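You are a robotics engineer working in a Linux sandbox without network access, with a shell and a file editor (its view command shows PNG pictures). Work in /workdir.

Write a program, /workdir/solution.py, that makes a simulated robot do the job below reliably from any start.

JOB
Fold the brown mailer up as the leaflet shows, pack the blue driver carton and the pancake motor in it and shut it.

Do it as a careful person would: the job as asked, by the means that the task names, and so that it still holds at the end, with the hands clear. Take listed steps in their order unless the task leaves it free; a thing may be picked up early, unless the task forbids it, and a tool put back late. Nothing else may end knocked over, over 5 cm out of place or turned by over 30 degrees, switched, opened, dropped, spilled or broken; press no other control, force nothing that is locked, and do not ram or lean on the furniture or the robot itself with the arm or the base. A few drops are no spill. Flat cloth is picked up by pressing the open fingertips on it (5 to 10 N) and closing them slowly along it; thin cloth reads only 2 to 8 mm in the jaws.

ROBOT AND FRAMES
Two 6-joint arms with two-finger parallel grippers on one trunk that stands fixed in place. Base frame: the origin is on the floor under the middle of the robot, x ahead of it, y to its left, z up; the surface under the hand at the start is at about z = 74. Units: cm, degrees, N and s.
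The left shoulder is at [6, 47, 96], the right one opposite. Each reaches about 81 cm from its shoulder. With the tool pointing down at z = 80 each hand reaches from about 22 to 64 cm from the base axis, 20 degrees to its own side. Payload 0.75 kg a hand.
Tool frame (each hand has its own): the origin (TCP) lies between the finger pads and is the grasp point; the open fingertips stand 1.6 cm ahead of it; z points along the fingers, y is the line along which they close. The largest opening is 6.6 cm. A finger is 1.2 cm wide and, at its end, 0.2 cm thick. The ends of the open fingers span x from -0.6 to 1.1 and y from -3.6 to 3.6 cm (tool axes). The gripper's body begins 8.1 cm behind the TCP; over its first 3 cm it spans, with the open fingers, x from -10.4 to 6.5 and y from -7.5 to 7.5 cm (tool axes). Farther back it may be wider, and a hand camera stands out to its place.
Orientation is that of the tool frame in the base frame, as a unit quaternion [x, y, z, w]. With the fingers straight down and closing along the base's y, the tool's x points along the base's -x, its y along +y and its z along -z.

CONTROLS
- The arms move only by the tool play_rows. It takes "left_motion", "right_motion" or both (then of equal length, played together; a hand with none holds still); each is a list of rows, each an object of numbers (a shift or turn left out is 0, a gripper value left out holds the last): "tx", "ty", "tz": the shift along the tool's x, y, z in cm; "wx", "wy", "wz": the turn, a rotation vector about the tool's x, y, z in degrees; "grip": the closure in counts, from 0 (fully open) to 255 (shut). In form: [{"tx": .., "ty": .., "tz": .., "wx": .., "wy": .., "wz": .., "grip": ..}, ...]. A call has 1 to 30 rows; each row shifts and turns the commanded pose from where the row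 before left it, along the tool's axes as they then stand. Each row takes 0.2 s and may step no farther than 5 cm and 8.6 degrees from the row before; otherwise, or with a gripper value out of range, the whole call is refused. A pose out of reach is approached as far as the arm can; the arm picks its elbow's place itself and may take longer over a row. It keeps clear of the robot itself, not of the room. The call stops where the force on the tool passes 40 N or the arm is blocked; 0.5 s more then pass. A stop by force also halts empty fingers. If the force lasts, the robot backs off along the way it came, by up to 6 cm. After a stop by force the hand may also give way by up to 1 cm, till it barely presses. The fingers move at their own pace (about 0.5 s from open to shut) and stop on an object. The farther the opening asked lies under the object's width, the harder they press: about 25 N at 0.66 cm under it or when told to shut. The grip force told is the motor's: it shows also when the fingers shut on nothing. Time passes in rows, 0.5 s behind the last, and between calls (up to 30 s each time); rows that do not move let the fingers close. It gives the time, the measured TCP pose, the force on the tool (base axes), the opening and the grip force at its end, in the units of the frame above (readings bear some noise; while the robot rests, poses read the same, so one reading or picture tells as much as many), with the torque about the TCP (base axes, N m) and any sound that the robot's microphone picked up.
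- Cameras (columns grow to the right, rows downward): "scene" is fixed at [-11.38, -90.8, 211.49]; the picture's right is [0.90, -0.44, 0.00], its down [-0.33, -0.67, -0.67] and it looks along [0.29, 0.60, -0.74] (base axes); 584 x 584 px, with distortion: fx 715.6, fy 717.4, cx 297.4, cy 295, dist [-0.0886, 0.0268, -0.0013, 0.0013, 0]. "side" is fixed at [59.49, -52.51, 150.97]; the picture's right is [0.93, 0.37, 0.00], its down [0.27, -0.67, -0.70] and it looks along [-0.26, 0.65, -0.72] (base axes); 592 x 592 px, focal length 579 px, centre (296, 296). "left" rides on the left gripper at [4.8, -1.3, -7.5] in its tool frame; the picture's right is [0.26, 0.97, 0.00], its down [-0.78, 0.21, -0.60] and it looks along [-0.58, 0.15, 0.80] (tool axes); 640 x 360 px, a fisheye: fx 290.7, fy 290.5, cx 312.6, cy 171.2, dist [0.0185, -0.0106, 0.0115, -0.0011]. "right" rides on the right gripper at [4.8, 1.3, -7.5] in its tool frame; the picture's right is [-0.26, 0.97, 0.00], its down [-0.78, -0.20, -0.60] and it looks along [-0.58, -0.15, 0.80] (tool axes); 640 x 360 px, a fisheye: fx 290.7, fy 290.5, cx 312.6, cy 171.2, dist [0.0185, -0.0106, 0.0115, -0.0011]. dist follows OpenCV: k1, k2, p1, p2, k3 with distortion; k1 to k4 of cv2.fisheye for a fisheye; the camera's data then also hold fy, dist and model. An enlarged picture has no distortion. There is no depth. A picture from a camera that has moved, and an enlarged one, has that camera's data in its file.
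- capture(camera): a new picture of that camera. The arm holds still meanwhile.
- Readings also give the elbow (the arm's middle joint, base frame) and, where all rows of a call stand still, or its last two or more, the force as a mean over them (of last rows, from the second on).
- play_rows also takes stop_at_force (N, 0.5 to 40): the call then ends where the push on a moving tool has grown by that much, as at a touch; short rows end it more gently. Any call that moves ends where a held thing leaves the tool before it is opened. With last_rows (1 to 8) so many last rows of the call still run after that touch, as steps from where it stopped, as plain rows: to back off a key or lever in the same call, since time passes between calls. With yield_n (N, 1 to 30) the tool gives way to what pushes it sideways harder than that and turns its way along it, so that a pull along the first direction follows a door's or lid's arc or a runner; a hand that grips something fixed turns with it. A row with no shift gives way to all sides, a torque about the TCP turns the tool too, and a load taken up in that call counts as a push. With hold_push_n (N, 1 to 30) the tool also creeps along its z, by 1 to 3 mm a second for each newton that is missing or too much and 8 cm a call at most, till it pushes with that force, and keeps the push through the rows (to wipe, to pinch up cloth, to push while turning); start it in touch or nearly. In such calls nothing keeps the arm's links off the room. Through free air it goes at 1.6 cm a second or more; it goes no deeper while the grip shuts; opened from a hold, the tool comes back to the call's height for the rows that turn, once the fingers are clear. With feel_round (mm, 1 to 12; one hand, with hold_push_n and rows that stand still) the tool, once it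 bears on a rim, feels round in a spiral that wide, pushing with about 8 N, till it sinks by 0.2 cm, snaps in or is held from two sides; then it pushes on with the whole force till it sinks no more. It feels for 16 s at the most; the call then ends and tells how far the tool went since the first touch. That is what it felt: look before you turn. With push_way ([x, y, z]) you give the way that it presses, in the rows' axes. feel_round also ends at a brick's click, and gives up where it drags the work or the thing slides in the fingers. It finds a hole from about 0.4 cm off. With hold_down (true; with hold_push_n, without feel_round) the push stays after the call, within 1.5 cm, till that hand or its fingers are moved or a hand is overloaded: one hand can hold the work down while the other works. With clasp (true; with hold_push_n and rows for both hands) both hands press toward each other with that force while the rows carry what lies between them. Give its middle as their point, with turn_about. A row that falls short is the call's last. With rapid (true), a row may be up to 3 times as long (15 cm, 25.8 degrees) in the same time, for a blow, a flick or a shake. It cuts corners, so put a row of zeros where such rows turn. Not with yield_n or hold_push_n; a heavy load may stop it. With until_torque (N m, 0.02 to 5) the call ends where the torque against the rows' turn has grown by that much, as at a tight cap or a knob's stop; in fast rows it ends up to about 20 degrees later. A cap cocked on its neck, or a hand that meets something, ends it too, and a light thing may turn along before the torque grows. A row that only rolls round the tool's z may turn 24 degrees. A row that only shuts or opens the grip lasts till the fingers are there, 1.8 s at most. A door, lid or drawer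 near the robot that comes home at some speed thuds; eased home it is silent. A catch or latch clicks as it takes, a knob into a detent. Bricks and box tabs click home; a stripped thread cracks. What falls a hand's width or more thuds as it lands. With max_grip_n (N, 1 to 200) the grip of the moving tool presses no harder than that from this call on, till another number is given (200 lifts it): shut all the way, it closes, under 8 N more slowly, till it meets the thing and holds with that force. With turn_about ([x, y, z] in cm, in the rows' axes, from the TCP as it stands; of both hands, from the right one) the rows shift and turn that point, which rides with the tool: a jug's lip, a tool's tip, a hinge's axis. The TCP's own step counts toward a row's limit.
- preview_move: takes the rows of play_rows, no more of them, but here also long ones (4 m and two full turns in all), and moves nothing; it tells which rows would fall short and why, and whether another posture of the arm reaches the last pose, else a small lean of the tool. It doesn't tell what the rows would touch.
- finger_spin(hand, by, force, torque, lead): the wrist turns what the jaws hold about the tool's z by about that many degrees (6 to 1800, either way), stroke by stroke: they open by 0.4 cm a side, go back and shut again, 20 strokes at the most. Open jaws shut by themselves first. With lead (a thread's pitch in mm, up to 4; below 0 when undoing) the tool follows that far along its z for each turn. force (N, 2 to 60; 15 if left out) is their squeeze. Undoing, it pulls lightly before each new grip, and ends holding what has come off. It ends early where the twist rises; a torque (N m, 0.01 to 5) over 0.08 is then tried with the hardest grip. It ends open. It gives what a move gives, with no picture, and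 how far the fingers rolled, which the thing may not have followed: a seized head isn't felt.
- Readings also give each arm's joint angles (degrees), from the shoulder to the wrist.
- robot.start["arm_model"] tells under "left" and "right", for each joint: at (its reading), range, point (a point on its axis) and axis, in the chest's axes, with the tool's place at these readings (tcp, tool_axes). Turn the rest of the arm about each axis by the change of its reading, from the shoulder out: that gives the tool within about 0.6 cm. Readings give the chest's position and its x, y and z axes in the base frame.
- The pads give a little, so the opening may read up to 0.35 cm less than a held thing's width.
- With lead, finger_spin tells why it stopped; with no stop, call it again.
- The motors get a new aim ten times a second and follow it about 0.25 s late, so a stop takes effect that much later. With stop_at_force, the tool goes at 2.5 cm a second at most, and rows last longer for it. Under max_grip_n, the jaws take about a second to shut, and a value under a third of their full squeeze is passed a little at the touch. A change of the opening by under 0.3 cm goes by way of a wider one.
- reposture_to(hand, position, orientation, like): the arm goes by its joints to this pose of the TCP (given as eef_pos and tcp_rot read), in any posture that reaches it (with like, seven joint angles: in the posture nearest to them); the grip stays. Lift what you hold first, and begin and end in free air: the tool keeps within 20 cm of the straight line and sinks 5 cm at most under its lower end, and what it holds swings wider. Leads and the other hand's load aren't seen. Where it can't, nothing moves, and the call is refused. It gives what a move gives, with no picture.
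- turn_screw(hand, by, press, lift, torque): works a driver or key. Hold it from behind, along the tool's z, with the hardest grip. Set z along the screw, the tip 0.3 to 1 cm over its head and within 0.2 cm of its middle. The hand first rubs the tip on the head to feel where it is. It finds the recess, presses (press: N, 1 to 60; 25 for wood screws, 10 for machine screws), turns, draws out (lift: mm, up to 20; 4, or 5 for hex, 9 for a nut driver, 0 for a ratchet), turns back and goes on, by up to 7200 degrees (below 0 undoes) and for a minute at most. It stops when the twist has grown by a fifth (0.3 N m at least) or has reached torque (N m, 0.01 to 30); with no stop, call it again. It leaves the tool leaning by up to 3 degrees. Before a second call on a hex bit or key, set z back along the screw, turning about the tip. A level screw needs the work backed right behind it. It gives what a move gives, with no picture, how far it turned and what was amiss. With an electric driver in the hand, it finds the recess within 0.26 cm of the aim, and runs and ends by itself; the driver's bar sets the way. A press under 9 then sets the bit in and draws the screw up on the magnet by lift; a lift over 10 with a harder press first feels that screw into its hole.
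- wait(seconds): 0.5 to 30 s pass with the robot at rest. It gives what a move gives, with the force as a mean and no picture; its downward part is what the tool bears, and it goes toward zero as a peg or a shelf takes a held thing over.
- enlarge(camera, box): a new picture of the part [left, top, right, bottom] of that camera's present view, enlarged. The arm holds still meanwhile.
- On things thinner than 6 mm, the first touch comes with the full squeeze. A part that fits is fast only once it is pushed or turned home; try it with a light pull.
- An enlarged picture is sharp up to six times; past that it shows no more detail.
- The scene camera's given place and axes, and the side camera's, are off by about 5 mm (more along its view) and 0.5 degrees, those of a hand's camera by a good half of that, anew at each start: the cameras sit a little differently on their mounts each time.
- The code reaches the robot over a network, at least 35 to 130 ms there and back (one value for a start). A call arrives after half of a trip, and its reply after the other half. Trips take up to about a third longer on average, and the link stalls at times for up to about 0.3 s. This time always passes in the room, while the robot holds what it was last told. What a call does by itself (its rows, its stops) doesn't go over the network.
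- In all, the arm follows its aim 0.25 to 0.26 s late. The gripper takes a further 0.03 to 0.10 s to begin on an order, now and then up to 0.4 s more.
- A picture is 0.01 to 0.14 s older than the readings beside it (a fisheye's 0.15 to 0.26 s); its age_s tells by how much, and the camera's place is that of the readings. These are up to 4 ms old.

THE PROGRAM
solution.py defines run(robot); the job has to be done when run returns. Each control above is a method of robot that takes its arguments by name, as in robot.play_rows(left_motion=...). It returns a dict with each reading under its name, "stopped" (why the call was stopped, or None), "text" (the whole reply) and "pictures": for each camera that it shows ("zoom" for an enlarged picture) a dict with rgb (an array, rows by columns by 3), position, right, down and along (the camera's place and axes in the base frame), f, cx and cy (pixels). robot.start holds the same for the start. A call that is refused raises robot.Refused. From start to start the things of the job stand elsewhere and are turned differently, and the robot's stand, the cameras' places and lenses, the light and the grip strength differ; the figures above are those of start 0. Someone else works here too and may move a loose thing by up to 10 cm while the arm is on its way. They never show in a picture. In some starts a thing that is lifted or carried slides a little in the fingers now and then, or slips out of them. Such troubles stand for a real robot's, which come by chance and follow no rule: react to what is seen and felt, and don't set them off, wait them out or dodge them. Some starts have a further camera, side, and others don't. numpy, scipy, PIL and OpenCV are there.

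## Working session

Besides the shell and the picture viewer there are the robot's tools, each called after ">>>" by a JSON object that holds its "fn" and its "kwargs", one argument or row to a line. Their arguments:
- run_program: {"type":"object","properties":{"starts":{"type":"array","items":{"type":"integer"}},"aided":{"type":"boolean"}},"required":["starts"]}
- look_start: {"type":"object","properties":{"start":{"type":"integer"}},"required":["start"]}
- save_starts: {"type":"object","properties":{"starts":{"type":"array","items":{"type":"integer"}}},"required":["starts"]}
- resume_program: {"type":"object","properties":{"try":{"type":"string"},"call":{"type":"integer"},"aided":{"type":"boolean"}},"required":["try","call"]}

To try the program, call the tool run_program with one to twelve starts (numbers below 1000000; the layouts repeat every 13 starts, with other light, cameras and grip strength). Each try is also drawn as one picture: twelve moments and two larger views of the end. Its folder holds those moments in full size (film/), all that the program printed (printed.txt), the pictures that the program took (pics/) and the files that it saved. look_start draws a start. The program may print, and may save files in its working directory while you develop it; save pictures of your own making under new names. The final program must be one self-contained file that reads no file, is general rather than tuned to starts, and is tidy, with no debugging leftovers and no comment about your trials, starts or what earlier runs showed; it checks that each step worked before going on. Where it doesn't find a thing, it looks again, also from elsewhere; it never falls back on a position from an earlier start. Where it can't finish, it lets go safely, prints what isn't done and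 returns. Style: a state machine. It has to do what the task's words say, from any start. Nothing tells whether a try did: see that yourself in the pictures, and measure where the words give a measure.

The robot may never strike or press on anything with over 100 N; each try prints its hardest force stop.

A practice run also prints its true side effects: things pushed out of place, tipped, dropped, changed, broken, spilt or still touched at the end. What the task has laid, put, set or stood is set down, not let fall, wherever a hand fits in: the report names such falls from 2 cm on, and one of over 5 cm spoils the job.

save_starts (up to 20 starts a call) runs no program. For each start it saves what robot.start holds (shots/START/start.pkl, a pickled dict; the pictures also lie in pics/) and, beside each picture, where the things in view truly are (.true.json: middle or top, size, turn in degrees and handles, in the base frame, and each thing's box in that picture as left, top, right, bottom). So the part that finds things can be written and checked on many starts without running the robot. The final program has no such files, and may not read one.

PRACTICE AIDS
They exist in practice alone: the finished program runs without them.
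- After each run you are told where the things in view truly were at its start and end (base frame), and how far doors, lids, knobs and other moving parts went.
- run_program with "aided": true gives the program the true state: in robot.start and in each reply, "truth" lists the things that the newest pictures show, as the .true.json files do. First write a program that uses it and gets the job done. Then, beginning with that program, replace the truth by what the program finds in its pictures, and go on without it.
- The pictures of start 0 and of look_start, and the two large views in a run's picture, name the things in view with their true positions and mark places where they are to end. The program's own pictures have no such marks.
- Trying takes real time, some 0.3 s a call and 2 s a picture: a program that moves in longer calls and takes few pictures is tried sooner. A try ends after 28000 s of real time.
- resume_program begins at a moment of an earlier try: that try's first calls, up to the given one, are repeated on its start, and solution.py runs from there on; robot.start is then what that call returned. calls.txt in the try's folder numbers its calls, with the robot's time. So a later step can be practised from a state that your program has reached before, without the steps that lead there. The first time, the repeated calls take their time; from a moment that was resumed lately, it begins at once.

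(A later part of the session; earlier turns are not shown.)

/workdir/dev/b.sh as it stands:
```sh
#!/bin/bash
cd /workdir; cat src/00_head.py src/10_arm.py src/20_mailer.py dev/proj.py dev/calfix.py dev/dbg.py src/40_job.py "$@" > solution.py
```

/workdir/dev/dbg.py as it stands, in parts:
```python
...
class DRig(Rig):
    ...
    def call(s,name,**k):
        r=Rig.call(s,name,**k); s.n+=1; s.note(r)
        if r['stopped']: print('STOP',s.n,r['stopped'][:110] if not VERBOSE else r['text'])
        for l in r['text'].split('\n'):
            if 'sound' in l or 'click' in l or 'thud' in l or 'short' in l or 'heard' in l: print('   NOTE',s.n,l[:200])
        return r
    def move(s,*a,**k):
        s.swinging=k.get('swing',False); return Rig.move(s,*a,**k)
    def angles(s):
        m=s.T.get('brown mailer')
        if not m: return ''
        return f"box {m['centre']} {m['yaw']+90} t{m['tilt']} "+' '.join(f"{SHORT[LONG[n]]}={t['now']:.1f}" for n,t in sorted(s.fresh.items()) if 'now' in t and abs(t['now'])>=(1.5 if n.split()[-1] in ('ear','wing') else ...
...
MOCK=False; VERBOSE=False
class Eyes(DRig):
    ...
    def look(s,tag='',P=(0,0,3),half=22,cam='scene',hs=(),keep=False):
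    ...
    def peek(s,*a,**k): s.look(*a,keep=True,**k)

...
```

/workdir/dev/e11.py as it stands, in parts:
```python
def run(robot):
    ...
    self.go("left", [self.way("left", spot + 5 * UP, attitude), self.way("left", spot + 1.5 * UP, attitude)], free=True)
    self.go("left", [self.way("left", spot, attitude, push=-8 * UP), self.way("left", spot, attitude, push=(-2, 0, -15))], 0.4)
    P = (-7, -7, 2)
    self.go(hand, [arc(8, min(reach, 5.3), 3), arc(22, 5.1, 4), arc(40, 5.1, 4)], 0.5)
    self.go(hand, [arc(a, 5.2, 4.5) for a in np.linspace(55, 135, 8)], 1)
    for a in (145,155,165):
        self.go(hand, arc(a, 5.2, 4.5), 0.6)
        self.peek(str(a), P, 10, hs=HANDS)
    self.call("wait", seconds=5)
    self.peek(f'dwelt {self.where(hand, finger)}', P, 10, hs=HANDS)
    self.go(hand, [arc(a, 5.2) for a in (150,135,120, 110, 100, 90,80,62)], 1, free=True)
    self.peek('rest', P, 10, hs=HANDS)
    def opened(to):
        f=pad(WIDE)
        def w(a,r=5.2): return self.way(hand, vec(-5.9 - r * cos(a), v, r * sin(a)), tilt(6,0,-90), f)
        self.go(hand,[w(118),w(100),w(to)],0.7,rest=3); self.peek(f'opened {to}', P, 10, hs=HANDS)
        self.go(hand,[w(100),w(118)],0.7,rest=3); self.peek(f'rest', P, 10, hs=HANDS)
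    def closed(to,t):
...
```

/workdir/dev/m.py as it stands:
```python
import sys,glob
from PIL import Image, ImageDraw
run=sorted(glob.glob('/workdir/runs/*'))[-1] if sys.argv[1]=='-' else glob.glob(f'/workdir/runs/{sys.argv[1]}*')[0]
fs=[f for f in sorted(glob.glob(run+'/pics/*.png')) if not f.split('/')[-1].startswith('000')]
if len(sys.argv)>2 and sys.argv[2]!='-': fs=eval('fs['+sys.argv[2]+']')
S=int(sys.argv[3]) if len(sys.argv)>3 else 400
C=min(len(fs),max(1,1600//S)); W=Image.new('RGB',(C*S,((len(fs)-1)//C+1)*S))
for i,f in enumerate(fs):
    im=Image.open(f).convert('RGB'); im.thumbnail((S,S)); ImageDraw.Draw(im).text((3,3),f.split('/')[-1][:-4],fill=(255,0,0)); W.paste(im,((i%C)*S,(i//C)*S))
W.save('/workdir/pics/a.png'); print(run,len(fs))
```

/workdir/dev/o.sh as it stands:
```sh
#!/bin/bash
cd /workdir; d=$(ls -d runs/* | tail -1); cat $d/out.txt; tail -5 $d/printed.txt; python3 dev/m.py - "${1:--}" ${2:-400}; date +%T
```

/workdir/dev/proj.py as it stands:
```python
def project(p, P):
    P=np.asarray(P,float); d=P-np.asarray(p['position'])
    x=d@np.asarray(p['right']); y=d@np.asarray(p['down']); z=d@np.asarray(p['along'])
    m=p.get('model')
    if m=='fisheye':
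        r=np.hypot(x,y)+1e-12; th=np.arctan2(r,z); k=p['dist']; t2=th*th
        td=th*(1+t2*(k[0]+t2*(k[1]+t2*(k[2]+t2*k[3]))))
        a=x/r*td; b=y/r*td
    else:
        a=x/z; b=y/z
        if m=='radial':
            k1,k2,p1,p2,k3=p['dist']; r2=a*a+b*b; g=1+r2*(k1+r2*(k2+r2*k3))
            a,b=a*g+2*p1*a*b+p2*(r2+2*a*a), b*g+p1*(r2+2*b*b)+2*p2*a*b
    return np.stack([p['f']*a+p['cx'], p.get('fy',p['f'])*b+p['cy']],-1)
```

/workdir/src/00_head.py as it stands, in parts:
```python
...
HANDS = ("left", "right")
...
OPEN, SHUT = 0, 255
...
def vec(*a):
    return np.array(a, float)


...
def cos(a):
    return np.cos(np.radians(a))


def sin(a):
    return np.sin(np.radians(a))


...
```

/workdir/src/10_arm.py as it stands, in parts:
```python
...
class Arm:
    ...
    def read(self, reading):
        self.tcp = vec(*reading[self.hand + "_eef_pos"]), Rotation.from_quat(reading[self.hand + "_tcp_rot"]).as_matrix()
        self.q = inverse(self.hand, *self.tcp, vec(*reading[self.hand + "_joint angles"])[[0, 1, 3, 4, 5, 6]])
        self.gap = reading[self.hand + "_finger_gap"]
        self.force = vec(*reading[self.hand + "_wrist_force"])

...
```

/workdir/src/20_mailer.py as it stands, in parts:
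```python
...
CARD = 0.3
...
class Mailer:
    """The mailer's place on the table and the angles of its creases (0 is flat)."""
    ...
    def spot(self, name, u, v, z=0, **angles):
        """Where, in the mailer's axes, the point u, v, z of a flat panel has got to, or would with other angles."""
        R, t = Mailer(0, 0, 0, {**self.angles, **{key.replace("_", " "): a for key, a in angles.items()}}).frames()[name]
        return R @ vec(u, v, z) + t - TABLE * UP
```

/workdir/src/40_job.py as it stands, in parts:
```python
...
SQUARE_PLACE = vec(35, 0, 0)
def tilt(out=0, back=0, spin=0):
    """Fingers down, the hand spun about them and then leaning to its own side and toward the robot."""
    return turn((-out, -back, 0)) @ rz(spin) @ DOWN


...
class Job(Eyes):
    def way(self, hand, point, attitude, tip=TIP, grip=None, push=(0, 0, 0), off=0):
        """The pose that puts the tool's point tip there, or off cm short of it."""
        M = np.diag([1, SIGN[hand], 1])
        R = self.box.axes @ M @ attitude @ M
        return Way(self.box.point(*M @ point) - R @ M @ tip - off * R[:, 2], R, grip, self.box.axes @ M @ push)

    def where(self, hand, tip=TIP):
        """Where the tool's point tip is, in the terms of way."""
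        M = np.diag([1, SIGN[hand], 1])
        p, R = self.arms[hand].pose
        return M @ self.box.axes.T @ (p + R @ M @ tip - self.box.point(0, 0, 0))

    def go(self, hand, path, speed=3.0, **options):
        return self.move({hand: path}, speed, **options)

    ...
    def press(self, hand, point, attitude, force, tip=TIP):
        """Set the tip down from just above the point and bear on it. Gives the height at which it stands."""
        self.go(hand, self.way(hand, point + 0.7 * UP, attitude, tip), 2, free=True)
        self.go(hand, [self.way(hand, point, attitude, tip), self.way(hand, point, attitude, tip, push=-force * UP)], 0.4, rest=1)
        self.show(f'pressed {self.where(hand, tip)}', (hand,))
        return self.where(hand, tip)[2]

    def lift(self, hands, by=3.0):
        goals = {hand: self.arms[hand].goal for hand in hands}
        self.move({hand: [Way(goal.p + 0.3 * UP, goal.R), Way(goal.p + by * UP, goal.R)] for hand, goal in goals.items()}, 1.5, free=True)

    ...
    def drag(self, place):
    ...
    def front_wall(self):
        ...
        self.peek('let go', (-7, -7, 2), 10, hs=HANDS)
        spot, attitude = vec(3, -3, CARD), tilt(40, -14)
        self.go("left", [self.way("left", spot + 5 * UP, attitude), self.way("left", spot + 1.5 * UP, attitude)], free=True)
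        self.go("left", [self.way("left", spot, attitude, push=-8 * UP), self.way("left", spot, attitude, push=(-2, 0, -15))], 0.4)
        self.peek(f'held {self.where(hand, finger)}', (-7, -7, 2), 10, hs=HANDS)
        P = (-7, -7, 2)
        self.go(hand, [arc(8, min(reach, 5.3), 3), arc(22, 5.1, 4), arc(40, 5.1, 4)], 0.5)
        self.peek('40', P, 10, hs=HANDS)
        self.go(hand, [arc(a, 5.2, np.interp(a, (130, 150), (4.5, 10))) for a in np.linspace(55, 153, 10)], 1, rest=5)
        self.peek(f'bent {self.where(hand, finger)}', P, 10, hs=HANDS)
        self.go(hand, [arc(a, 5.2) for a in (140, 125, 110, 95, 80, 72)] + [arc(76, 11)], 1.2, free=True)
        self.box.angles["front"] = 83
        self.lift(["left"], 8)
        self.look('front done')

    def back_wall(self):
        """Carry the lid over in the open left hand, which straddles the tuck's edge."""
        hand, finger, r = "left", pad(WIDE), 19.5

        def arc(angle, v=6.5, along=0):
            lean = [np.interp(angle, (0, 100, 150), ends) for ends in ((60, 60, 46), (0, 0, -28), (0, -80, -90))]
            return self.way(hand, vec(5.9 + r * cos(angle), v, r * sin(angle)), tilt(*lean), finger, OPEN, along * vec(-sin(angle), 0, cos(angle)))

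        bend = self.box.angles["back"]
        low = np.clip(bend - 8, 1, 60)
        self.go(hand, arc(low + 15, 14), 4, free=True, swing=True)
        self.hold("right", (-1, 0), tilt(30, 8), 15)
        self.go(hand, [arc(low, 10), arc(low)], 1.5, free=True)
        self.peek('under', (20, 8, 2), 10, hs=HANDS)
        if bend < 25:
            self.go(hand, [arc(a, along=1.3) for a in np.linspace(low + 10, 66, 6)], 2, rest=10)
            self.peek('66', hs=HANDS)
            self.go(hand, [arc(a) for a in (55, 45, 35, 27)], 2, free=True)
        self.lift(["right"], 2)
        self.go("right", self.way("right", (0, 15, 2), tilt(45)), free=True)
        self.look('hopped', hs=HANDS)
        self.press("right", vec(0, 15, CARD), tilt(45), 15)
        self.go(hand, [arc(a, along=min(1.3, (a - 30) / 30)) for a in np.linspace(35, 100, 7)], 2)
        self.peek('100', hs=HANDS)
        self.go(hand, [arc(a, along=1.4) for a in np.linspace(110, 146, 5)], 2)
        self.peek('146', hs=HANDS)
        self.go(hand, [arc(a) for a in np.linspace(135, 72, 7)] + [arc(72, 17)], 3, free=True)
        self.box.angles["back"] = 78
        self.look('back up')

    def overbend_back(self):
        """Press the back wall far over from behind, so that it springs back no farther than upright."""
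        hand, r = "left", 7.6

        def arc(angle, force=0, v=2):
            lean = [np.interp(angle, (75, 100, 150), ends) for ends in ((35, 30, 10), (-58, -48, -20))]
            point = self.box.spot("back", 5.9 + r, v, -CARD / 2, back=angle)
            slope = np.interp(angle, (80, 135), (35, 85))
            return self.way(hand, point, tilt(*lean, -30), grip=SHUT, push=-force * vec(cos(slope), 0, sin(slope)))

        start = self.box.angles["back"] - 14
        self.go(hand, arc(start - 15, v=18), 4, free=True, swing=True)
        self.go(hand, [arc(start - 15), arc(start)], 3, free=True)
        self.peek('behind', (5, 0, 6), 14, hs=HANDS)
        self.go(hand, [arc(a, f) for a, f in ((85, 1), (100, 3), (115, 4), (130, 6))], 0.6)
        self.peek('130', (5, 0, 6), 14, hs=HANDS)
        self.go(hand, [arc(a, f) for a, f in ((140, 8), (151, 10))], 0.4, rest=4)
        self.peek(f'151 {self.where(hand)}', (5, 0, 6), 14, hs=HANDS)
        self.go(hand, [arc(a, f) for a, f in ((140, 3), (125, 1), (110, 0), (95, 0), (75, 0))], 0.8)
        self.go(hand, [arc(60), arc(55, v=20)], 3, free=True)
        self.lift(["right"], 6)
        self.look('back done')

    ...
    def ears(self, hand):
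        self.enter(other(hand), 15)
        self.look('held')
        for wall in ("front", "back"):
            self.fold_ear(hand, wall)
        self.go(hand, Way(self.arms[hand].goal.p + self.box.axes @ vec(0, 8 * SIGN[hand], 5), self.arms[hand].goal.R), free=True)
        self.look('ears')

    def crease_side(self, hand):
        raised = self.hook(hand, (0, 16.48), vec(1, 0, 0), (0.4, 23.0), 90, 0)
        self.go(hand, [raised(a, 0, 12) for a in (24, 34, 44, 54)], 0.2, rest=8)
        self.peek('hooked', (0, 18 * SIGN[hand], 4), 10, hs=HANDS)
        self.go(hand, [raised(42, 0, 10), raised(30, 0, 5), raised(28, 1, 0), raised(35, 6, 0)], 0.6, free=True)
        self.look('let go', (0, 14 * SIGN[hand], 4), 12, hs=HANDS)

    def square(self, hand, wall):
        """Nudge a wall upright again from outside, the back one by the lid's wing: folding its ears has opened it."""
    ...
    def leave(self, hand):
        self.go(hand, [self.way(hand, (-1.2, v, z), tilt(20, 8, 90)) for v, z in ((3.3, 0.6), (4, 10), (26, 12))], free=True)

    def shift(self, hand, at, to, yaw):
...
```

```bash
cd /workdir && python3 - <<'E'
s=open('src/40_job.py').read()
s=s.replace('''np.linspace(55, 153, 10)], 1, rest=5)
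''','''np.linspace(55, 153, 10)], 1)
        self.call("wait", seconds=5)
''')
s=s.replace('''        self.peek('146', hs=HANDS)
''','''        self.call("wait", seconds=5)
''')
a=s.index('        hand, r = "left", 7.6'); b=s.index('''        self.lift(["right"], 6)
        self.look('back done')''')
s=s[:a]+'''        hand = "left"

        def arc(angle, force=0, r=5.4, v=2):
            lean = [np.interp(angle, (75, 100, 150), ends) for ends in ((25, 25, 10), (-56, -42, -20))]
            point = self.box.spot("back", 5.9 + r, v, -CARD / 2, back=angle)
            slope = np.interp(angle, (80, 135), (35, 80))
            return self.way(hand, point, tilt(*lean, -30), grip=SHUT, push=-force * vec(cos(slope), 0, sin(slope)))

        bend = self.box.angles["back"]
        self.go(hand, arc(bend - 18, 0, 15, 20), 4, free=True, swing=True)
        self.go(hand, [arc(bend - 18, 0, 15), arc(bend - 16)], 3, free=True)
        self.peek('behind', (5, 0, 6), 14, hs=HANDS)
        self.go(hand, [arc(a, f) for a, f in ((85, 1), (100, 3), (115, 4), (130, 6))], 0.6)
        self.peek('130', (5, 0, 6), 14, hs=HANDS)
        self.go(hand, [arc(a, f) for a, f in ((140, 10), (152, 14))], 0.4)
        self.call("wait", seconds=5)
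        self.peek(f'151 {self.where(hand)}', (5, 0, 6), 14, hs=HANDS)
        self.go(hand, [arc(a, f) for a, f in ((140, 3), (125, 1), (110, 0), (95, 0), (72, 0))], 0.8)
        self.go(hand, [arc(65, 0, 15), arc(65, 0, 15, 20)], 3, free=True)
'''+s[b:]
open('src/40_job.py','w').write(s)
E
cat > dev/r.py <<'E'

def run(robot):
    j=Job(robot); j.look('start',(0,0,3),20)
    if MOCK: j.box.angles['back']=7
    j.moving={'front','left front ear','right front ear'}
    j.front_wall()
    j.moving={'back','lid','tuck','left wing'}
    j.back_wall()
    j.moving=set()
    j.overbend_back()
    if MOCK: j.box.angles.update(front=88,back=88,lid=4)
    j.shift('right',(35.3,-25.2),(35,-43),0)
    j.drag(SQUARE_PLACE+(SQUARE_PLACE-j.box.place)*.1)
    if np.abs(j.box.place-SQUARE_PLACE).max()>1.5: j.drag(SQUARE_PLACE+(SQUARE_PLACE-j.box.place)*.1)
    h='left'
    j.moving={h+' front ear',h+' back ear'}
    j.ears(h)
    if MOCK: j.box.angles.update({k:85 for k in j.moving})
    j.leave('right')
    h='right'
    j.moving={h+' front ear',h+' back ear'}
    j.ears(h)
    if MOCK: j.box.angles.update({k:85 for k in j.moving})
    j.moving={'right outer','right top','right inner'}
    j.crease_side('right')
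    j.moving=set()
    j.square('right','front'); j.square('right','back'); j.look('squared')
E
dev/b.sh dev/r.py; python3 dev/mock.py | grep -v '^\[' | cut -c1-190 | tail -32
```

```text
1 front_wall:584 [36 32 92  5 41 57] [ 69  31 104 -22  28 -27] r rail-stand 0.0
4 front_wall:589 [ 66  37  97 -19  28 -33] r rail-stand 0.1
6 front_wall:594 [ 39  38 105  83  29 -10] l -jointstep -16.5
17 back_wall:620 [  9  46  98  97  47 -49] l fingers-table 0.7
30 overbend_back:652 [35 39 92 40 58  5] l fingers-lid 0.0; l eye-lid 0.0; l rail-lid 0.0; l eye-left wing 0.0; l rail-tuck 0.0; l rail-left wing 0.0; l wrist-lid 0.0; l wrist-tuck 0.0; l fi
31 overbend_back:654 [41 38 92 28 53 17] l fingers-back 0.1; l fingers-lid 0.0; l rail-lid 0.0; l rail-left wing 0.0; l d405-lid 0.0; l wrist-lid 0.0; l wrist-tuck 0.0; l wrist-left wing 0.0
33 overbend_back:657 [23 56 71 56 86 -6] l fingers-back 0.0; l fingers-lid 0.0; l rail-lid 0.0; l rail-left wing 0.0; l d405-lid 0.0; l wrist-lid 0.0; l wrist-tuck 0.0; l fore-tuck 0.0; l wr
43 drag:527 [ 41  15 141  21  14  45] [41 47 76 14 55  9] l q5 14.2
44 drag:528 [ 41  16 141  23  13  43] [41 47 76 14 54  8] l q5 12.8
45 drag:533 [ 38  24 125  21  24  28] [ 39  34 104  17  37  17] l q5 13.1; r fingers-back 0.0; r fingers-lid 0.0; r fingers-right back ear 0.0; r fingers-right wing 0.0; r rail-lid 0.0; r ra
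46 drag:533 [ 38  30 112  18  32  21] [ 38  27 118  19  28  24] r fingers-right back ear 0.7; r rail-right wing 0.1
54 enter:742/hold:539 [ 55  25  96   8  38 140] r rail-tuck 0.4
55 hold:540/press:504 [ 55  37  99  12  24 135] r rail-lid 0.5; r rail-tuck 0.5; r rail-right wing 0.5
56 hold:540/press:505 [ 55  38  99  12  23 135] r rail-front 0.7
59 ears:683/fold_ear:673 [  38   40  115  103   55 -138] l rail-left wing 0.5
62 ears:683/fold_ear:671 [  13   45  103   82   63 -121] l tips-left back ear 0.0
64 ears:683/fold_ear:673 [  38   40  116  131   48 -156] l d405-left wing 0.2; l fingers-left wing 0.4; l rail-left wing 0.6
68 leave:745 [ 28   0 132  25  34  99] r rail-lid 0.6; r rail-right wing 0.6; r rail-tuck 0.5
70 enter:742/hold:539 [ 55  25  97   8  38 140] l rail-tuck 0.4
71 hold:540/press:504 [ 55  37  99  12  24 136] l rail-lid 0.5; l rail-tuck 0.5; l rail-left wing 0.5
72 hold:540/press:505 [ 55  38  99  12  23 135] l rail-front 0.7
75 ears:683/fold_ear:673 [  38   41  115  103   56 -137] r rail-right wing 0.5
78 ears:683/fold_ear:671 [  14   45  102   82   63 -120] r tips-right back ear 0.0
80 ears:683/fold_ear:673 [  38   40  116  130   47 -155] r d405-right wing 0.2; r fingers-right wing 0.4; r rail-right wing 0.6
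84 crease_side:688/hook:558 [ 38  23 113  10  40  42] r rail-right wing 1.4
89 crease_side:689 [ 42  24 107   9  44  48] r fingers-right wing 0.7
time 291 calls 100
```

>>> {"fn": "resume_program", "kwargs": {
  "try": "047_start7",
  "call": 46,
  "aided": true
}}

```text
start 7: the program ran to its end; ended at 364 s after 130 calls; force stops 0; side effects: spares box is still touched; picture: runs/075_start7/film.png
truly, at the start (base frame, cm): brown mailer middle [30.1, 9.2, 74.1], turned -80.0 degrees; blue driver carton middle [46.9, 43.0, 74.9], turned -20.0 degrees; brown mailer inside top [30.5, 9.3, 74.3], turned -80.0 degrees; pancake motor middle [35.3, -25.2, 74.9], turned -84.0 degrees; brown mailer left lid wing middle [45.8, 23.3, 74.1], turned to 0.0 degrees (shut 90.0, open 0.0); brown mailer right outer wall middle [32.4, -3.6, 74.1], turned to -0.0 degrees (shut 90.0, open 0.0); brown mailer right front ear middle [23.5, -4.3, 74.1], turned to -0.0 degrees (shut 90.0, open 0.0); brown mailer right wall top middle [33.0, -7.0, 74.1], turned to 0.0 degrees (shut 90.0, open 0.0); brown mailer left back ear middle [36.7, 22.7, 74.1], turned to 0.0 degrees (shut 90.0, open 0.0); brown mailer right inner wall middle [33.7, -10.4, 74.1], turned to 0.0 degrees (shut 90.0, open 0.0); brown mailer front wall middle [21.2, 7.6, 74.1], turned to 0.0 degrees (shut 90.0, open 0.0); brown mailer right back ear middle [41.0, -1.1, 74.1], turned to 0.0 degrees (shut 90.0, open 0.0); brown mailer left inner wall middle [26.5, 28.8, 74.1], turned to 0.0 degrees (shut 90.0, open 0.0); brown mailer left wall top middle [27.2, 25.4, 74.1], turned to 0.0 degrees (shut 90.0, open 0.0); brown mailer back wall middle [39.0, 10.8, 74.1], turned to -0.0 degrees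 (shut 90.0, open 0.0); brown mailer left outer wall middle [27.8, 22.0, 74.1], turned to -0.0 degrees (shut 90.0, open 0.0)
truly, at the end (base frame, cm): brown mailer middle [35.4, 0.4, 74.1], turned -89.0 degrees; blue driver carton middle [46.9, 43.0, 74.9], turned -20.0 degrees; pancake motor middle [35.1, -43.0, 74.9], turned -84.0 degrees; brown mailer left front ear middle [32.0, 10.0, 77.1], turned to 87.2 degrees (shut 90.0, open 0.0); brown mailer front wall middle [29.5, 0.4, 77.3], turned to 90.4 degrees (shut 90.0, open 0.0); brown mailer left back ear middle [38.7, 10.1, 77.2], turned to 86.8 degrees (shut 90.0, open 0.0); brown mailer left outer wall middle [35.3, 13.4, 74.2], turned to 0.0 degrees (shut 90.0, open 0.0); brown mailer back wall middle [41.4, 0.5, 77.3], turned to 88.2 degrees (shut 90.0, open 0.0); brown mailer left wall top middle [35.2, 16.9, 74.2], turned to -0.1 degrees (shut 90.0, open 0.0); brown mailer right lid wing middle [41.2, -10.5, 86.2], turned to 1.5 degrees (shut 90.0, open 0.0); brown mailer right inner wall middle [35.6, -19.1, 75.6], turned to 26.3 degrees (shut 90.0, open 0.0); brown mailer lid middle [41.1, 0.5, 86.2], turned to 5.3 degrees (shut 90.0, open 0.0); brown mailer right front ear middle [32.2, -8.6, 77.1], turned to 100.3 degrees (shut 90.0, open 0.0); brown mailer left lid wing middle [41.0, 11.5, 86.2], turned to 1.0 degrees (shut 90.0, open 0.0); brown mailer right wall top middle [35.6, -16.1, 74.2], turned to 0.5 degrees (shut 90.0, open 0.0); brown mailer right back ear middle [38.9, -9.1, 77.2], turned to 88.2 degrees (shut 90.0, open 0.0)
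truly, parts that move: brown mailer left lid wing turns from 90 (shut) to 0 (open) degrees: 0 at the start, 0 to 1.2 on the way, 1 at the end; brown mailer right outer wall turns from 90 (shut) to 0 (open) degrees: -0 at the start, -0.1 to 0.9 on the way, 0 at the end; brown mailer right front ear turns from 90 (shut) to 0 (open) degrees: -0 at the start, -57.8 to 172 on the way, 100.3 at the end; brown mailer right wall top turns from 90 (shut) to 0 (open) degrees: 0 at the start, -0.2 to 8.7 on the way, 0.5 at the end; brown mailer left back ear turns from 90 (shut) to 0 (open) degrees: 0 at the start, -28.5 to 150.3 on the way, 86.8 at the end; brown mailer right inner wall turns from 90 (shut) to 0 (open) degrees: 0 at the start, 0 to 53.5 on the way, 26.3 at the end; brown mailer front wall turns from 90 (shut) to 0 (open) degrees: 0 at the start, 0 to 154.8 on the way, 90.4 at the end; brown mailer right back ear turns from 90 (shut) to 0 (open) degrees: 0 at the start, -28.5 to 152.3 on the way, 88.2 at the end
```

```bash
cd /workdir && dev/o.sh -16: 400 | cut -c1-260 | tail -n +7
```

```text
[17 108s] bent [-1.21  7.1   2.5 ] | l e=[ 0.11 -0.11  0.18] F=[-2  5 20] | r e=[ 0.13 -0.12  0.1 ] F=[-5 -3 11] | box [35.5, 8.1, 74.1] 24.0 t0 B=7.1 F=154.8 Lfe=-57.8 Rfe=-57.8
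[20 115s] front done | box [35.6, 8.1, 74.9] 24.0 t7 B=7.2 F=89.8 Lfe=-29.8 Rfe=-29.8
[24 126s] pressed [-0.9   0.01  0.3 ] | r e=[ 0.09  0.02 -0.  ] F=[-1 -3 21] 
[26 129s] under | l e=[0.06 0.13 0.01] F=[-7  3  4] | r e=[ 0.09  0.03 -0.  ] F=[-2 -4 19] | box [35.5, 8.1, 74.1] 24.0 t0 B=7.4 F=89.7 Lfe=-29.8 Rfe=-29.8
[28 134s] 66 | l e=[-0.13 -0.01 -0.12] F=[ 8 -3 -5] | r e=[ 0.09  0.03 -0.  ] F=[-2 -4 19] | box [35.5, 8.1, 74.1] 24.0 t0 B=60.4 F=89.7 Lfe=-29.8 lid=10.4 Rfe=-29.8
[32 140s] hopped | l e=[-0.02 -0.08  0.  ] F=[-6  0  3] | r e=[-0.08  0.09  0.04] F=[-8 -5  4] | box [35.5, 8.1, 74.2] 24.0 t0 B=28.4 F=89.7 lid=1.1 Rfe=-29.8
[34 144s] pressed [-0.04 14.92  0.26] | r e=[-0.07  0.06 -0.04] F=[-2 -2 19] 
[36 147s] 100 | l e=[-0.01  0.08 -0.26] F=[ 8 -3 -3] | r e=[-0.07  0.07 -0.04] F=[-3 -2 20] | box [35.6, 8.1, 74.2] 24.0 t1 B=96.2 F=89.7 Lfe=-29.7 lid=8.3 Rfe=-29.7 Rt=0.8
[40 160s] back up | box [35.6, 8.1, 74.1] 24.0 t0 B=77.9 F=89.7 lid=5.4 Rfe=-29.7 Rt=0.8 tuck=0.6
[43 167s] behind | l e=[ 0.14  0.05 -0.05] F=[2 2 3] | r e=[-0.05  0.08 -0.04] F=[-1 -2 20] | box [35.6, 8.1, 74.1] 24.0 t0 B=77.9 lid=5.4 Rfe=-29.7 Rt=0.9 tuck=0.6
[45 171s] 130 | l e=[-0.06  0.23 -0.31] F=[10 -5 -3] | r e=[-0.06  0.08 -0.04] F=[-1 -2 20] | box [35.6, 8.1, 74.1] 24.0 t0 B=134.2 F=89.7 lid=5.1 Rfe=-29.7 Rt=0.9
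[48 178s] 151 [1.7  2.31 3.03] | l e=[0.32 0.48 0.22] F=[ 3  2 13] | r e=[-0.05  0.09 -0.04] F=[-2 -2 20] | box [35.6, 8.1, 74.1] 24.0 t0 B=148.5 F=89.6 Lbe=-28.5 lid=4.9 Rbe=-28.5 Rfe=-29.7 Rt=0.9
[52 186s] back done | box [35.5, 8.1, 74.2] 24.0 t0 B=87.3 F=89.6 Lbe=-11.7 lid=4.8 Rbe=-11.7 Rfe=-29.7 Rt=0.9
[65 221s] dragged | box [35.0, 0.5, 74.1] 0.0 t0 Lbe=-11.7 Lfe=-29.7 Rbe=-11.7 Rfe=-29.7
[69 231s] pressed [-1.28  3.29  0.46] | r e=[-0.08  0.01  0.16] F=[-3 -6 25] 
[70 231s] held | box [35.1, 0.7, 74.1] 0.0 t0 B=82.3 F=89.0 Lbe=-11.7 Lfe=-29.7 Rbe=-11.7 Rfe=-29.7
   NOTE 71 left hand out of reach, approached as far as the arm can: row 17 (row 17: the arm would meet the robot's body; short by 0.5 cm and 4.0 degrees)
   NOTE 72 left hand out of reach, approached as far as the arm can: row 1 (row 1: the arm would meet the robot's body; short by 1.3 cm and 8.0 degrees)
[74 240s] bent | l e=[-0.57  0.27 -0.22] F=[ 6 -2 -8] | r e=[-0.05  0.02  0.15] F=[-3 -4 26] | box [35.1, 0.7, 74.1] 0.0 t0 B=82.3 F=79.2 Lbe=-11.7 Lfe=150.6 Rbe=-11.7 Rfe=-29.7
[77 247s] ear | l e=[-0.49  0.22 -0.34] F=[-5  1  4] | r e=[-0.05  0.04  0.15] F=[-4 -5 24] | box [35.1, 0.7, 74.1] 0.0 t0 B=82.3 F=79.3 Lbe=-11.6 Lfe=87.3 Rbe=-11.6 Rfe=-29.6
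[81 255s] bent | l e=[ 0.2   0.19 -0.07] F=[-5  4  4] | r e=[-0.04  0.05  0.15] F=[-3 -5 24] | box [35.2, 0.7, 74.1] 0.0 t0 B=77.1 F=79.3 Lbe=149.6 Lfe=87.3 lid=4.4 Rbe=-11.6 Rfe=-29.6
[84 262s] ear | l e=[-0.04  0.01  0.03] F=[ 4 -2 -7] | r e=[-0.03  0.06  0.16] F=[-3 -5 24] | box [35.2, 0.7, 74.1] 0.0 t0 B=76.7 F=79.3 Lbe=86.9 Lfe=87.3 Rbe=-11.6 Rfe=-29.6
[86 264s] ears | box [35.2, 0.7, 74.1] 0.0 t0 B=76.7 F=79.3 Lfe=87.3 lid=4.4 Rbe=-11.6 Rfe=-29.6
[91 281s] pressed [-1.32  3.2   0.5 ] | l e=[-0.12 -0.09  0.2 ] F=[-1  3 23] 
[92 281s] held | box [35.3, 0.4, 74.1] 0.0 t0 B=76.7 F=79.3 Lbe=86.9 Lfe=87.3 lid=4.4 Rfe=-29.6
   NOTE 93 right hand out of reach, approached as far as the arm can: row 27 (row 27: the arm would meet the robot's body; short by 0.7 cm and 7.0 degrees)
   NOTE 94 right hand out of reach, approached as far as the arm can: row 1 (row 1: the arm would meet the robot's body; short by 2.0 cm and 8.0 degrees)
[96 292s] bent | l e=[-0.09 -0.08  0.2 ] F=[-1  3 24] | r e=[-0.98 -0.78 -2.38] F=[ 3 -3  4] | box [35.3, 0.4, 74.1] 1.0 t0 B=76.7 F=75.3 Lbe=86.9 Lfe=87.2 lid=4.4 Rbe=-11.6 Rfe=172.0
[99 299s] ear | l e=[-0.08 -0.1   0.2 ] F=[-1  3 23] | r e=[-1.21 -0.62 -2.64] F=[-6 -3  5] | box [35.3, 0.4, 74.1] 1.0 t0 B=76.7 F=73.4 Lbe=86.8 Lfe=87.2 Rbe=-11.6 Rfe=100.3
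[103 307s] bent | l e=[-0.08 -0.1   0.2 ] F=[ 0  3 22] | r e=[ 0.32 -0.17  0.06] F=[-4 -5  5] | box [35.3, 0.4, 74.1] 1.0 t0 B=74.9 F=73.4 Lbe=86.8 Lfe=87.2 lid=4.4 Rbe=151.9 Rfe=100.3
[106 314s] ear | l e=[-0.08 -0.1   0.2 ] F=[-1  2 22] | r e=[0.07 0.01 0.14] F=[ 5  3 -7] | box [35.3, 0.4, 74.1] 1.0 t0 B=74.5 F=73.4 Lbe=86.8 Lfe=87.2 Rbe=88.2 Rfe=100.3
[108 316s] ears | box [35.3, 0.4, 74.1] 1.0 t0 B=74.5 F=73.4 Lbe=86.8 Lfe=87.2 lid=4.4 Rfe=100.3
[111 323s] pressed [ 0.31 23.78  0.03] | r e=[-0.08  0.01  0.03] F=[ 3  2 11] 
[112 327s] at edge [ 0.29 23.    0.05] | l e=[-0.05 -0.1   0.18] F=[-1  3 23] | r e=[-0.13  0.01  0.01] F=[ -6 -14   6] 
[113 331s] started [ 0.33 22.78  1.89] | l e=[-0.05 -0.09  0.19] F=[-1  3 23] | r e=[-0.08 -0.09 -0.1 ] F=[-1 -7 -6] 
[115 338s] hooked | l e=[-0.04 -0.08  0.19] F=[-1  2 22] | r e=[-0.06  0.45  0.31] F=[ 0 -7  4] | box [35.4, 0.4, 74.1] 1.0 t0 B=74.5 F=73.5 Lbe=86.8 Lfe=87.2 Rbe=88.2 Rfe=100.3 Ri=53.5 Rt=8.7
[117 342s] let go | l e=[-0.04 -0.09  0.19] F=[-2  3 23] | r e=[-0.1   0.05  0.01] F=[ 6  6 -6] | box [35.4, 0.4, 74.1] 1.0 t0 B=74.5 F=73.5 Lbe=86.8 Lfe=87.2 lid=4.4 Rfe=100.3 Ri=26.4
[121 349s] front | l e=[-0.03 -0.08  0.19] F=[-1  1 22] | r e=[-0.53 -0.17 -0.24] F=[-8 -9  6] | box [35.4, 0.4, 74.1] 1.0 t0 B=74.5 F=92.3 Lbe=86.8 Lfe=87.2 lid=4.4 Rbe=88.2 Rfe=100.3 Ri=26.4
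[127 360s] back | l e=[-0.03 -0.09  0.19] F=[-2  3 22] | r e=[ 0.12  0.03 -0.05] F=[ 8  2 -6] | box [35.4, 0.4, 74.1] 1.0 t0 B=92.3 F=90.4 Lbe=86.8 Lfe=87.2 lid=5.3 Rbe=88.2 Rfe=100.3 Rw=1.7
[130 364s] squared | box [35.4, 0.4, 74.1] 1.0 t0 B=88.2 F=90.4 Lbe=86.8 Lfe=87.2 lid=5.3 Rfe=100.3 Ri=26.3 Rw=1.5
/workdir/runs/075_start7 16
00:37:27
```

View /workdir/pics/a.png

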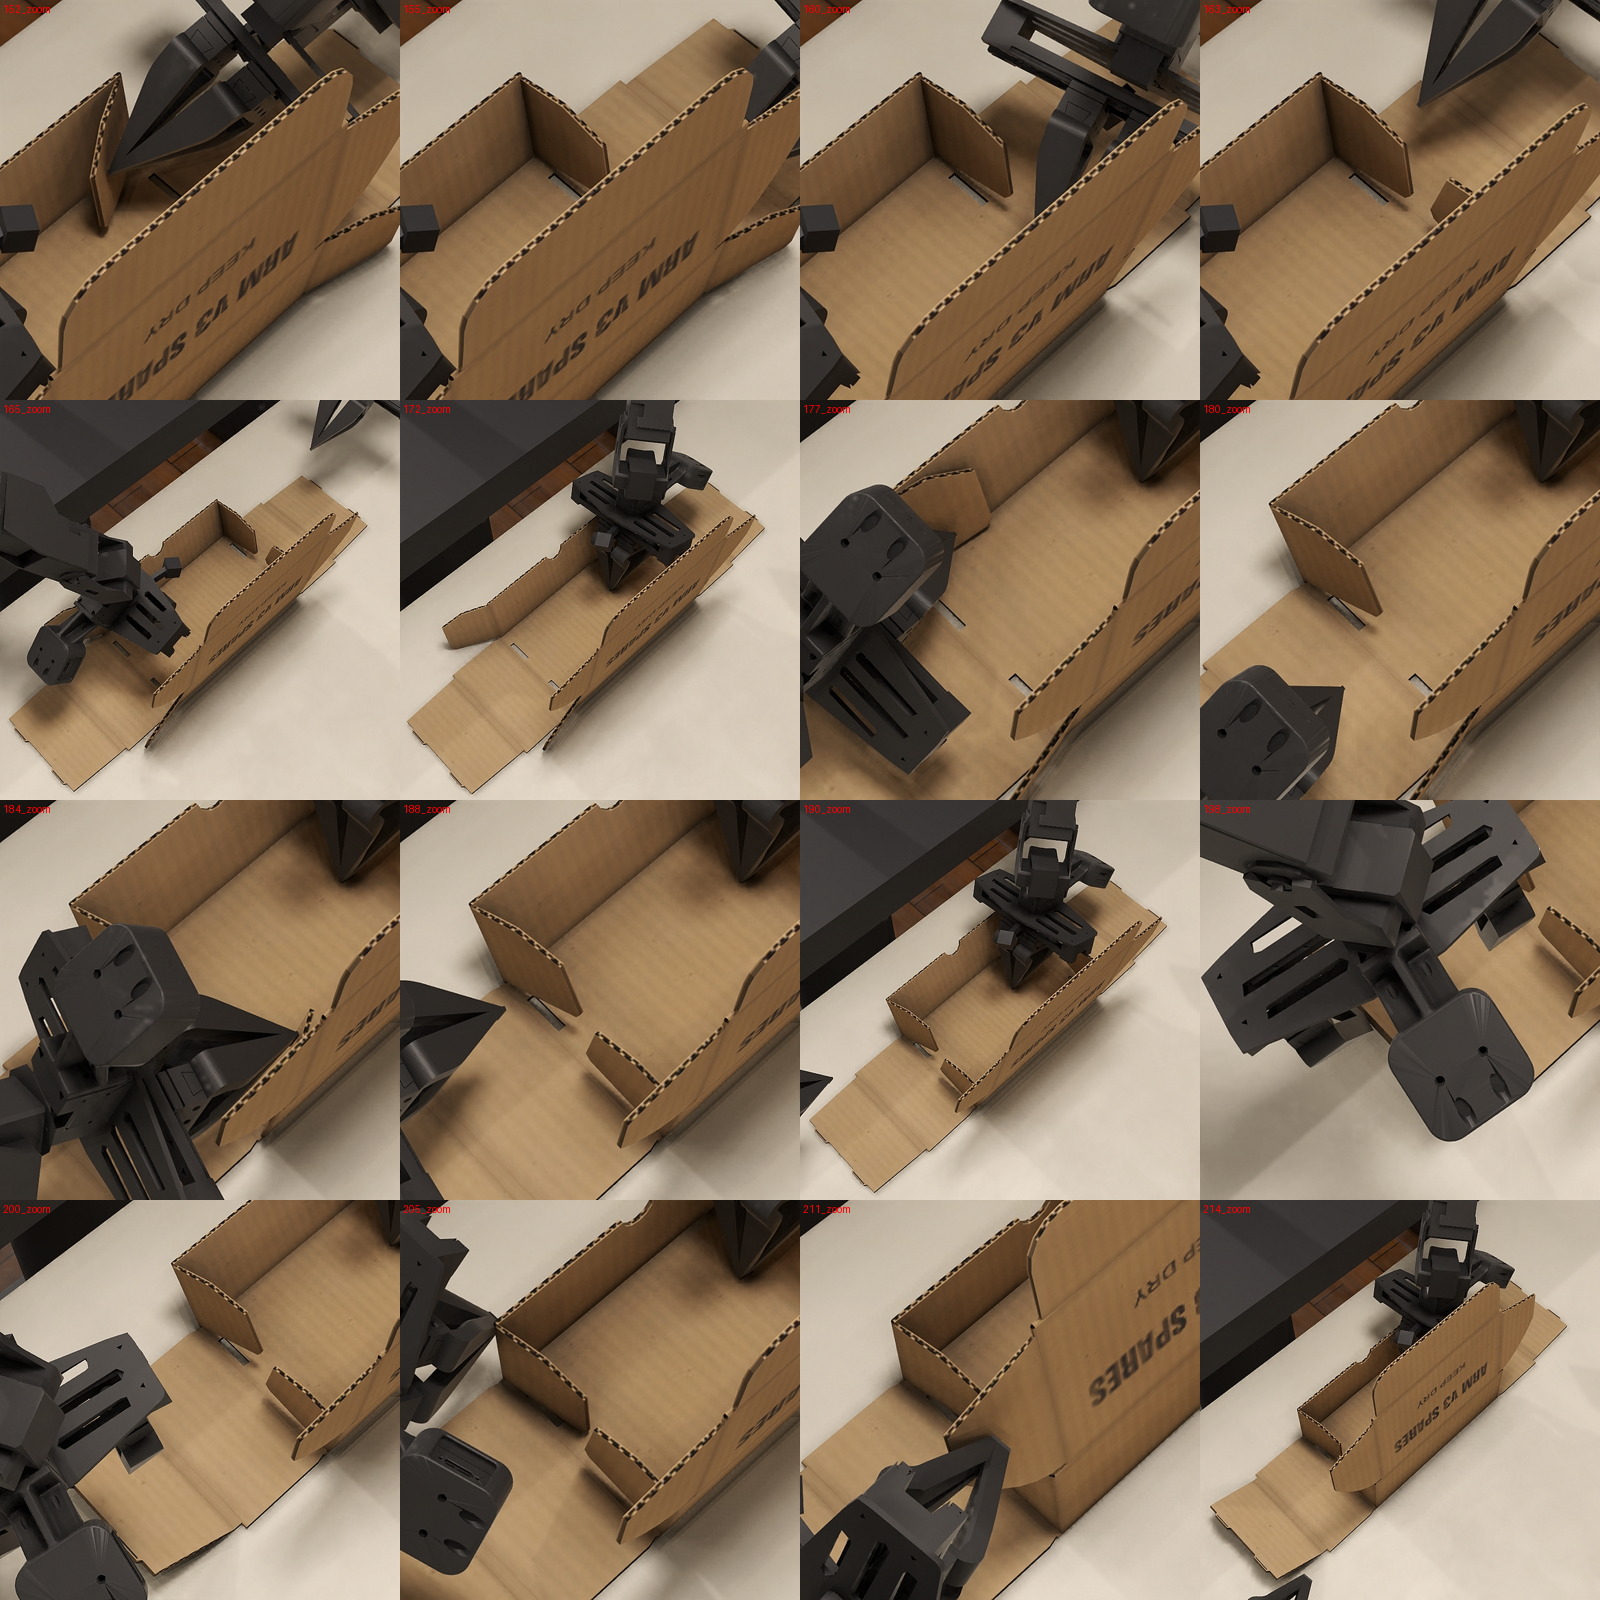

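```bash
cd /workdir && cat > dev/r.py <<'E'

def run(robot):
    j=Job(robot); j.look('start',(0,0,3),10)
    if MOCK:
        j.box=Mailer(35,0,0,{'front':88,'back':88,'lid':4,'right inner':26,**{f'{a} {b} ear':88 for a in HANDS for b in ('front','back')}})
        j.move({'left':j.way('left',(-1.2,2,1),tilt(20,4,90),grip=SHUT),'right':j.way('right',(0,27,7),tilt(8,0,12))},swing=True)
    j.lift(['left'],2); j.go('left',j.way('left',(-1.5,1.5,2),tilt(17,9,90)),free=True)
    j.press('left',vec(-1.5,1.5,CARD),tilt(17,9,90),18)
    j.moving={'right outer','right top','right inner'}
    hand='right'; P=(0,-9,5); self=j
    def at(v,z,out): return self.way(hand,(-1.5,v,z),tilt(out,8),grip=SHUT)
    def on(outer,top,inner,r,out,force):
        p,q=(self.box.spot('left inner',-1.5,16.82+r,z,left_outer=outer,left_top=top,left_inner=inner) for z in (-CARD/2,1-CARD/2))
        return self.way(hand,p,tilt(out,8),push=force*(q-p))
    self.go(hand, at(26, 10, 50), 4, free=True, swing=True)
    self.go(hand, [at(24, 1.6, 50), at(21.5, 1.2, 50)], 2, free=True)
    self.go(hand, [at(18.7,1.4,50),at(17.2,3,52)]+[on(a,5,30,1.0,55,2.5) for a in (35,50,65,80,90)], 0.6)
    self.peek('up', P, 8, hs=HANDS)
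    for a in ((90,15,40,1,50,7),(90,30,40,1,45,10),(90,45,40,1,38,11),(90,60,40,1,36,12)):
        self.go(hand,on(*a),0.2,rest=5)
        self.peek(str(a), P, 8, hs=HANDS)
    self.go(hand,[on(90,30,30,1,45,2),on(80,15,20,1.5,50,0),on(60,15,20,1.5,50,0),on(35,15,20,1.5,50,0)],0.5,rest=2)
    self.peek('let go', P, 8, hs=HANDS)
E
dev/b.sh dev/r.py; python3 dev/mock.py | grep -v '^\[' | cut -c1-190 | tail -32
```

```text
1  [ 55  39  94  17  30 131] [ 30  14 122  11  41  34] l tips-left wing 1.1; l fingers-left wing 0.6; l tips-left back ear 1.2; l rail-lid 0.0; l rail-tuck 0.0; l rail-left wing 0.0; l finge
2 lift:511 [ 55  37  94  16  32 133] l rail-lid 0.1; l rail-left wing 0.4
5 press:505 [ 58  40  93   3  28 146] l fingers-front 0.7
7  [ 20  32 137 109  46 -85] r rail-table 0.8
8  [ 38  25 127 115  39 -67] r rail-table 0.9
time 37 calls 13
```

>>> {"fn": "resume_program", "kwargs": {
  "try": "075_start7",
  "call": 176,
  "aided": true
}}

```text
start 7: the program ran to its end; ended at 396 s after 19 calls; force stops 0; side effects: spares box is still touched; picture: runs/076_start7/film.png
truly, at the start (base frame, cm): brown mailer middle [30.1, 9.2, 74.1], turned -80.0 degrees; blue driver carton middle [46.9, 43.0, 74.9], turned -20.0 degrees; brown mailer inside top [30.5, 9.3, 74.3], turned -80.0 degrees; pancake motor middle [35.3, -25.2, 74.9], turned -84.0 degrees; brown mailer left lid wing middle [45.8, 23.3, 74.1], turned to 0.0 degrees (shut 90.0, open 0.0); brown mailer right outer wall middle [32.4, -3.6, 74.1], turned to -0.0 degrees (shut 90.0, open 0.0); brown mailer right front ear middle [23.5, -4.3, 74.1], turned to -0.0 degrees (shut 90.0, open 0.0); brown mailer right wall top middle [33.0, -7.0, 74.1], turned to 0.0 degrees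 (shut 90.0, open 0.0); brown mailer left back ear middle [36.7, 22.7, 74.1], turned to 0.0 degrees (shut 90.0, open 0.0); brown mailer right inner wall middle [33.7, -10.4, 74.1], turned to 0.0 degrees (shut 90.0, open 0.0); brown mailer front wall middle [21.2, 7.6, 74.1], turned to 0.0 degrees (shut 90.0, open 0.0); brown mailer right back ear middle [41.0, -1.1, 74.1], turned to 0.0 degrees (shut 90.0, open 0.0); brown mailer left inner wall middle [26.5, 28.8, 74.1], turned to 0.0 degrees (shut 90.0, open 0.0); brown mailer left wall top middle [27.2, 25.4, 74.1], turned to 0.0 degrees (shut 90.0, open 0.0); brown mailer back wall middle [39.0, 10.8, 74.1], turned to -0.0 degrees (shut 90.0, open 0.0); brown mailer left outer wall middle [27.8, 22.0, 74.1], turned to -0.0 degrees (shut 90.0, open 0.0)
truly, at the end (base frame, cm): brown mailer middle [34.9, 1.3, 74.1], turned -89.0 degrees; blue driver carton middle [46.9, 43.0, 74.9], turned -20.0 degrees; pancake motor middle [35.1, -43.0, 74.9], turned -84.0 degrees; brown mailer right wall top middle [35.2, -13.4, 78.7], turned to 1.5 degrees (shut 90.0, open 0.0); brown mailer right inner wall middle [35.2, -12.9, 81.9], turned to 59.7 degrees (shut 90.0, open 0.0); brown mailer front wall middle [29.0, 1.1, 77.3], turned to 90.5 degrees (shut 90.0, open 0.0); brown mailer right outer wall middle [35.1, -10.9, 76.3], turned to 42.9 degrees (shut 90.0, open 0.0); brown mailer back wall middle [40.9, 1.4, 77.3], turned to 87.2 degrees (shut 90.0, open 0.0); brown mailer left front ear middle [31.4, 10.8, 77.1], turned to 86.5 degrees (shut 90.0, open 0.0); brown mailer left back ear middle [38.1, 11.0, 77.3], turned to 86.6 degrees (shut 90.0, open 0.0); brown mailer right front ear middle [31.8, -8.0, 77.1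], turned to 96.0 degrees (shut 90.0, open 0.0); brown mailer right back ear middle [38.5, -8.3, 77.3], turned to 86.8 degrees (shut 90.0, open 0.0); brown mailer right lid wing middle [41.1, -9.7, 86.3], turned to 1.3 degrees (shut 90.0, open 0.0); brown mailer left outer wall middle [34.6, 14.3, 74.1], turned to 0.0 degrees (shut 90.0, open 0.0); brown mailer lid middle [40.9, 1.4, 86.2], turned to 4.8 degrees (shut 90.0, open 0.0); brown mailer left wall top middle [34.6, 17.7, 74.2], turned to 0.0 degrees (shut 90.0, open 0.0)
truly, parts that move: brown mailer left lid wing turns from 90 (shut) to 0 (open) degrees: 0 at the start, 0 to 1.2 on the way, 0.9 at the end; brown mailer right outer wall turns from 90 (shut) to 0 (open) degrees: -0 at the start, -0.1 to 83.7 on the way, 42.9 at the end; brown mailer right front ear turns from 90 (shut) to 0 (open) degrees: -0 at the start, -59.6 to 172 on the way, 96 at the end; brown mailer right wall top turns from 90 (shut) to 0 (open) degrees: 0 at the start, -0.2 to 13.6 on the way, 1.5 at the end; brown mailer left back ear turns from 90 (shut) to 0 (open) degrees: 0 at the start, -28.3 to 150 on the way, 86.6 at the end; brown mailer right inner wall turns from 90 (shut) to 0 (open) degrees: 0 at the start, 0 to 106.3 on the way, 59.7 at the end; brown mailer front wall turns from 90 (shut) to 0 (open) degrees: 0 at the start, 0 to 155.4 on the way, 90.5 at the end; brown mailer right back ear turns from 90 (shut) to 0 (open) degrees: 0 at the start, -28.3 to 152.4 on the way, 86.8 at the end
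```

```bash
cd /workdir && dev/o.sh 2: 400 | sed -E 's/Lbe=[^R]*//' | cut -c1-260
```

```text
[1 364s] start | box [35.4, 0.6, 74.1] 1.0 t0 B=88.0 F=90.7 Rfe=100.3 Ri=26.2 Rt=1.1
[5 370s] pressed [-1.46  1.14  0.45] | l e=[ 0.04 -0.35  0.14] F=[ 1 -1 24] 
[9 381s] up | l e=[ 0.05 -0.34  0.14] F=[ 0  0 22] | r e=[-0.04  0.23  0.24] F=[-3 -5  7] | box [34.9, 1.3, 74.1] 1.0 t0 B=86.7 F=90.5 Rbe=88.4 Rfe=100.2 Ri=47.6 Ro=81.2 Rt=10.0
[11 383s] (90, 15, 40, 1, 50, 7) | l e=[ 0.05 -0.34  0.14] F=[ 0  0 23] | r e=[-0.06  0.29  0.42] F=[ 0 -2  0] | box [34.9, 1.3, 74.1] 1.0 t0 B=86.7 F=90.5 Rbe=88.8 Rfe=100.2 Ri=48.5 Ro=83.7 Rt=10.4
[13 385s] (90, 30, 40, 1, 45, 10) | l e=[ 0.05 -0.34  0.14] F=[-1  1 24] | r e=[-0.06  0.1   0.18] F=[ 0 -1  2] | box [34.9, 1.3, 74.1] 1.0 t0 B=86.7 F=90.5 Rbe=88.5 Rfe=100.2 Ri=69.9 Ro=82.0 Rt=13.6
[15 388s] (90, 45, 40, 1, 38, 11) | l e=[ 0.05 -0.34  0.14] F=[-1  1 23] | r e=[-0.14 -0.39 -0.43] F=[-1 -2  1] | box [34.9, 1.3, 74.1] 1.0 t0 B=86.7 F=90.5 Rbe=88.1 Rfe=100.2 Ri=104.0 Ro=68.6 Rt=12.1
[17 390s] (90, 60, 40, 1, 36, 12) | l e=[ 0.06 -0.34  0.13] F=[ 0  0 22] | r e=[-0.07 -0.1  -0.21] F=[-5 -5 16] | box [34.9, 1.3, 74.1] 1.0 t0 B=87.5 F=90.5 Rbe=100.0 Rfe=100.2 Ri=106.3 Ro=71.6 Rt=11.3
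[19 396s] let go | l e=[ 0.05 -0.35  0.14] F=[ 0  2 24] | r e=[-0.08 -0.01 -0.12] F=[1 1 3] | box [34.9, 1.3, 74.1] 1.0 t0 B=87.2 F=90.5 Rbe=86.8 Rfe=96.0 Ri=59.7 Ro=42.9 Rt=1.5
/workdir/runs/076_start7 6
00:48:46
```

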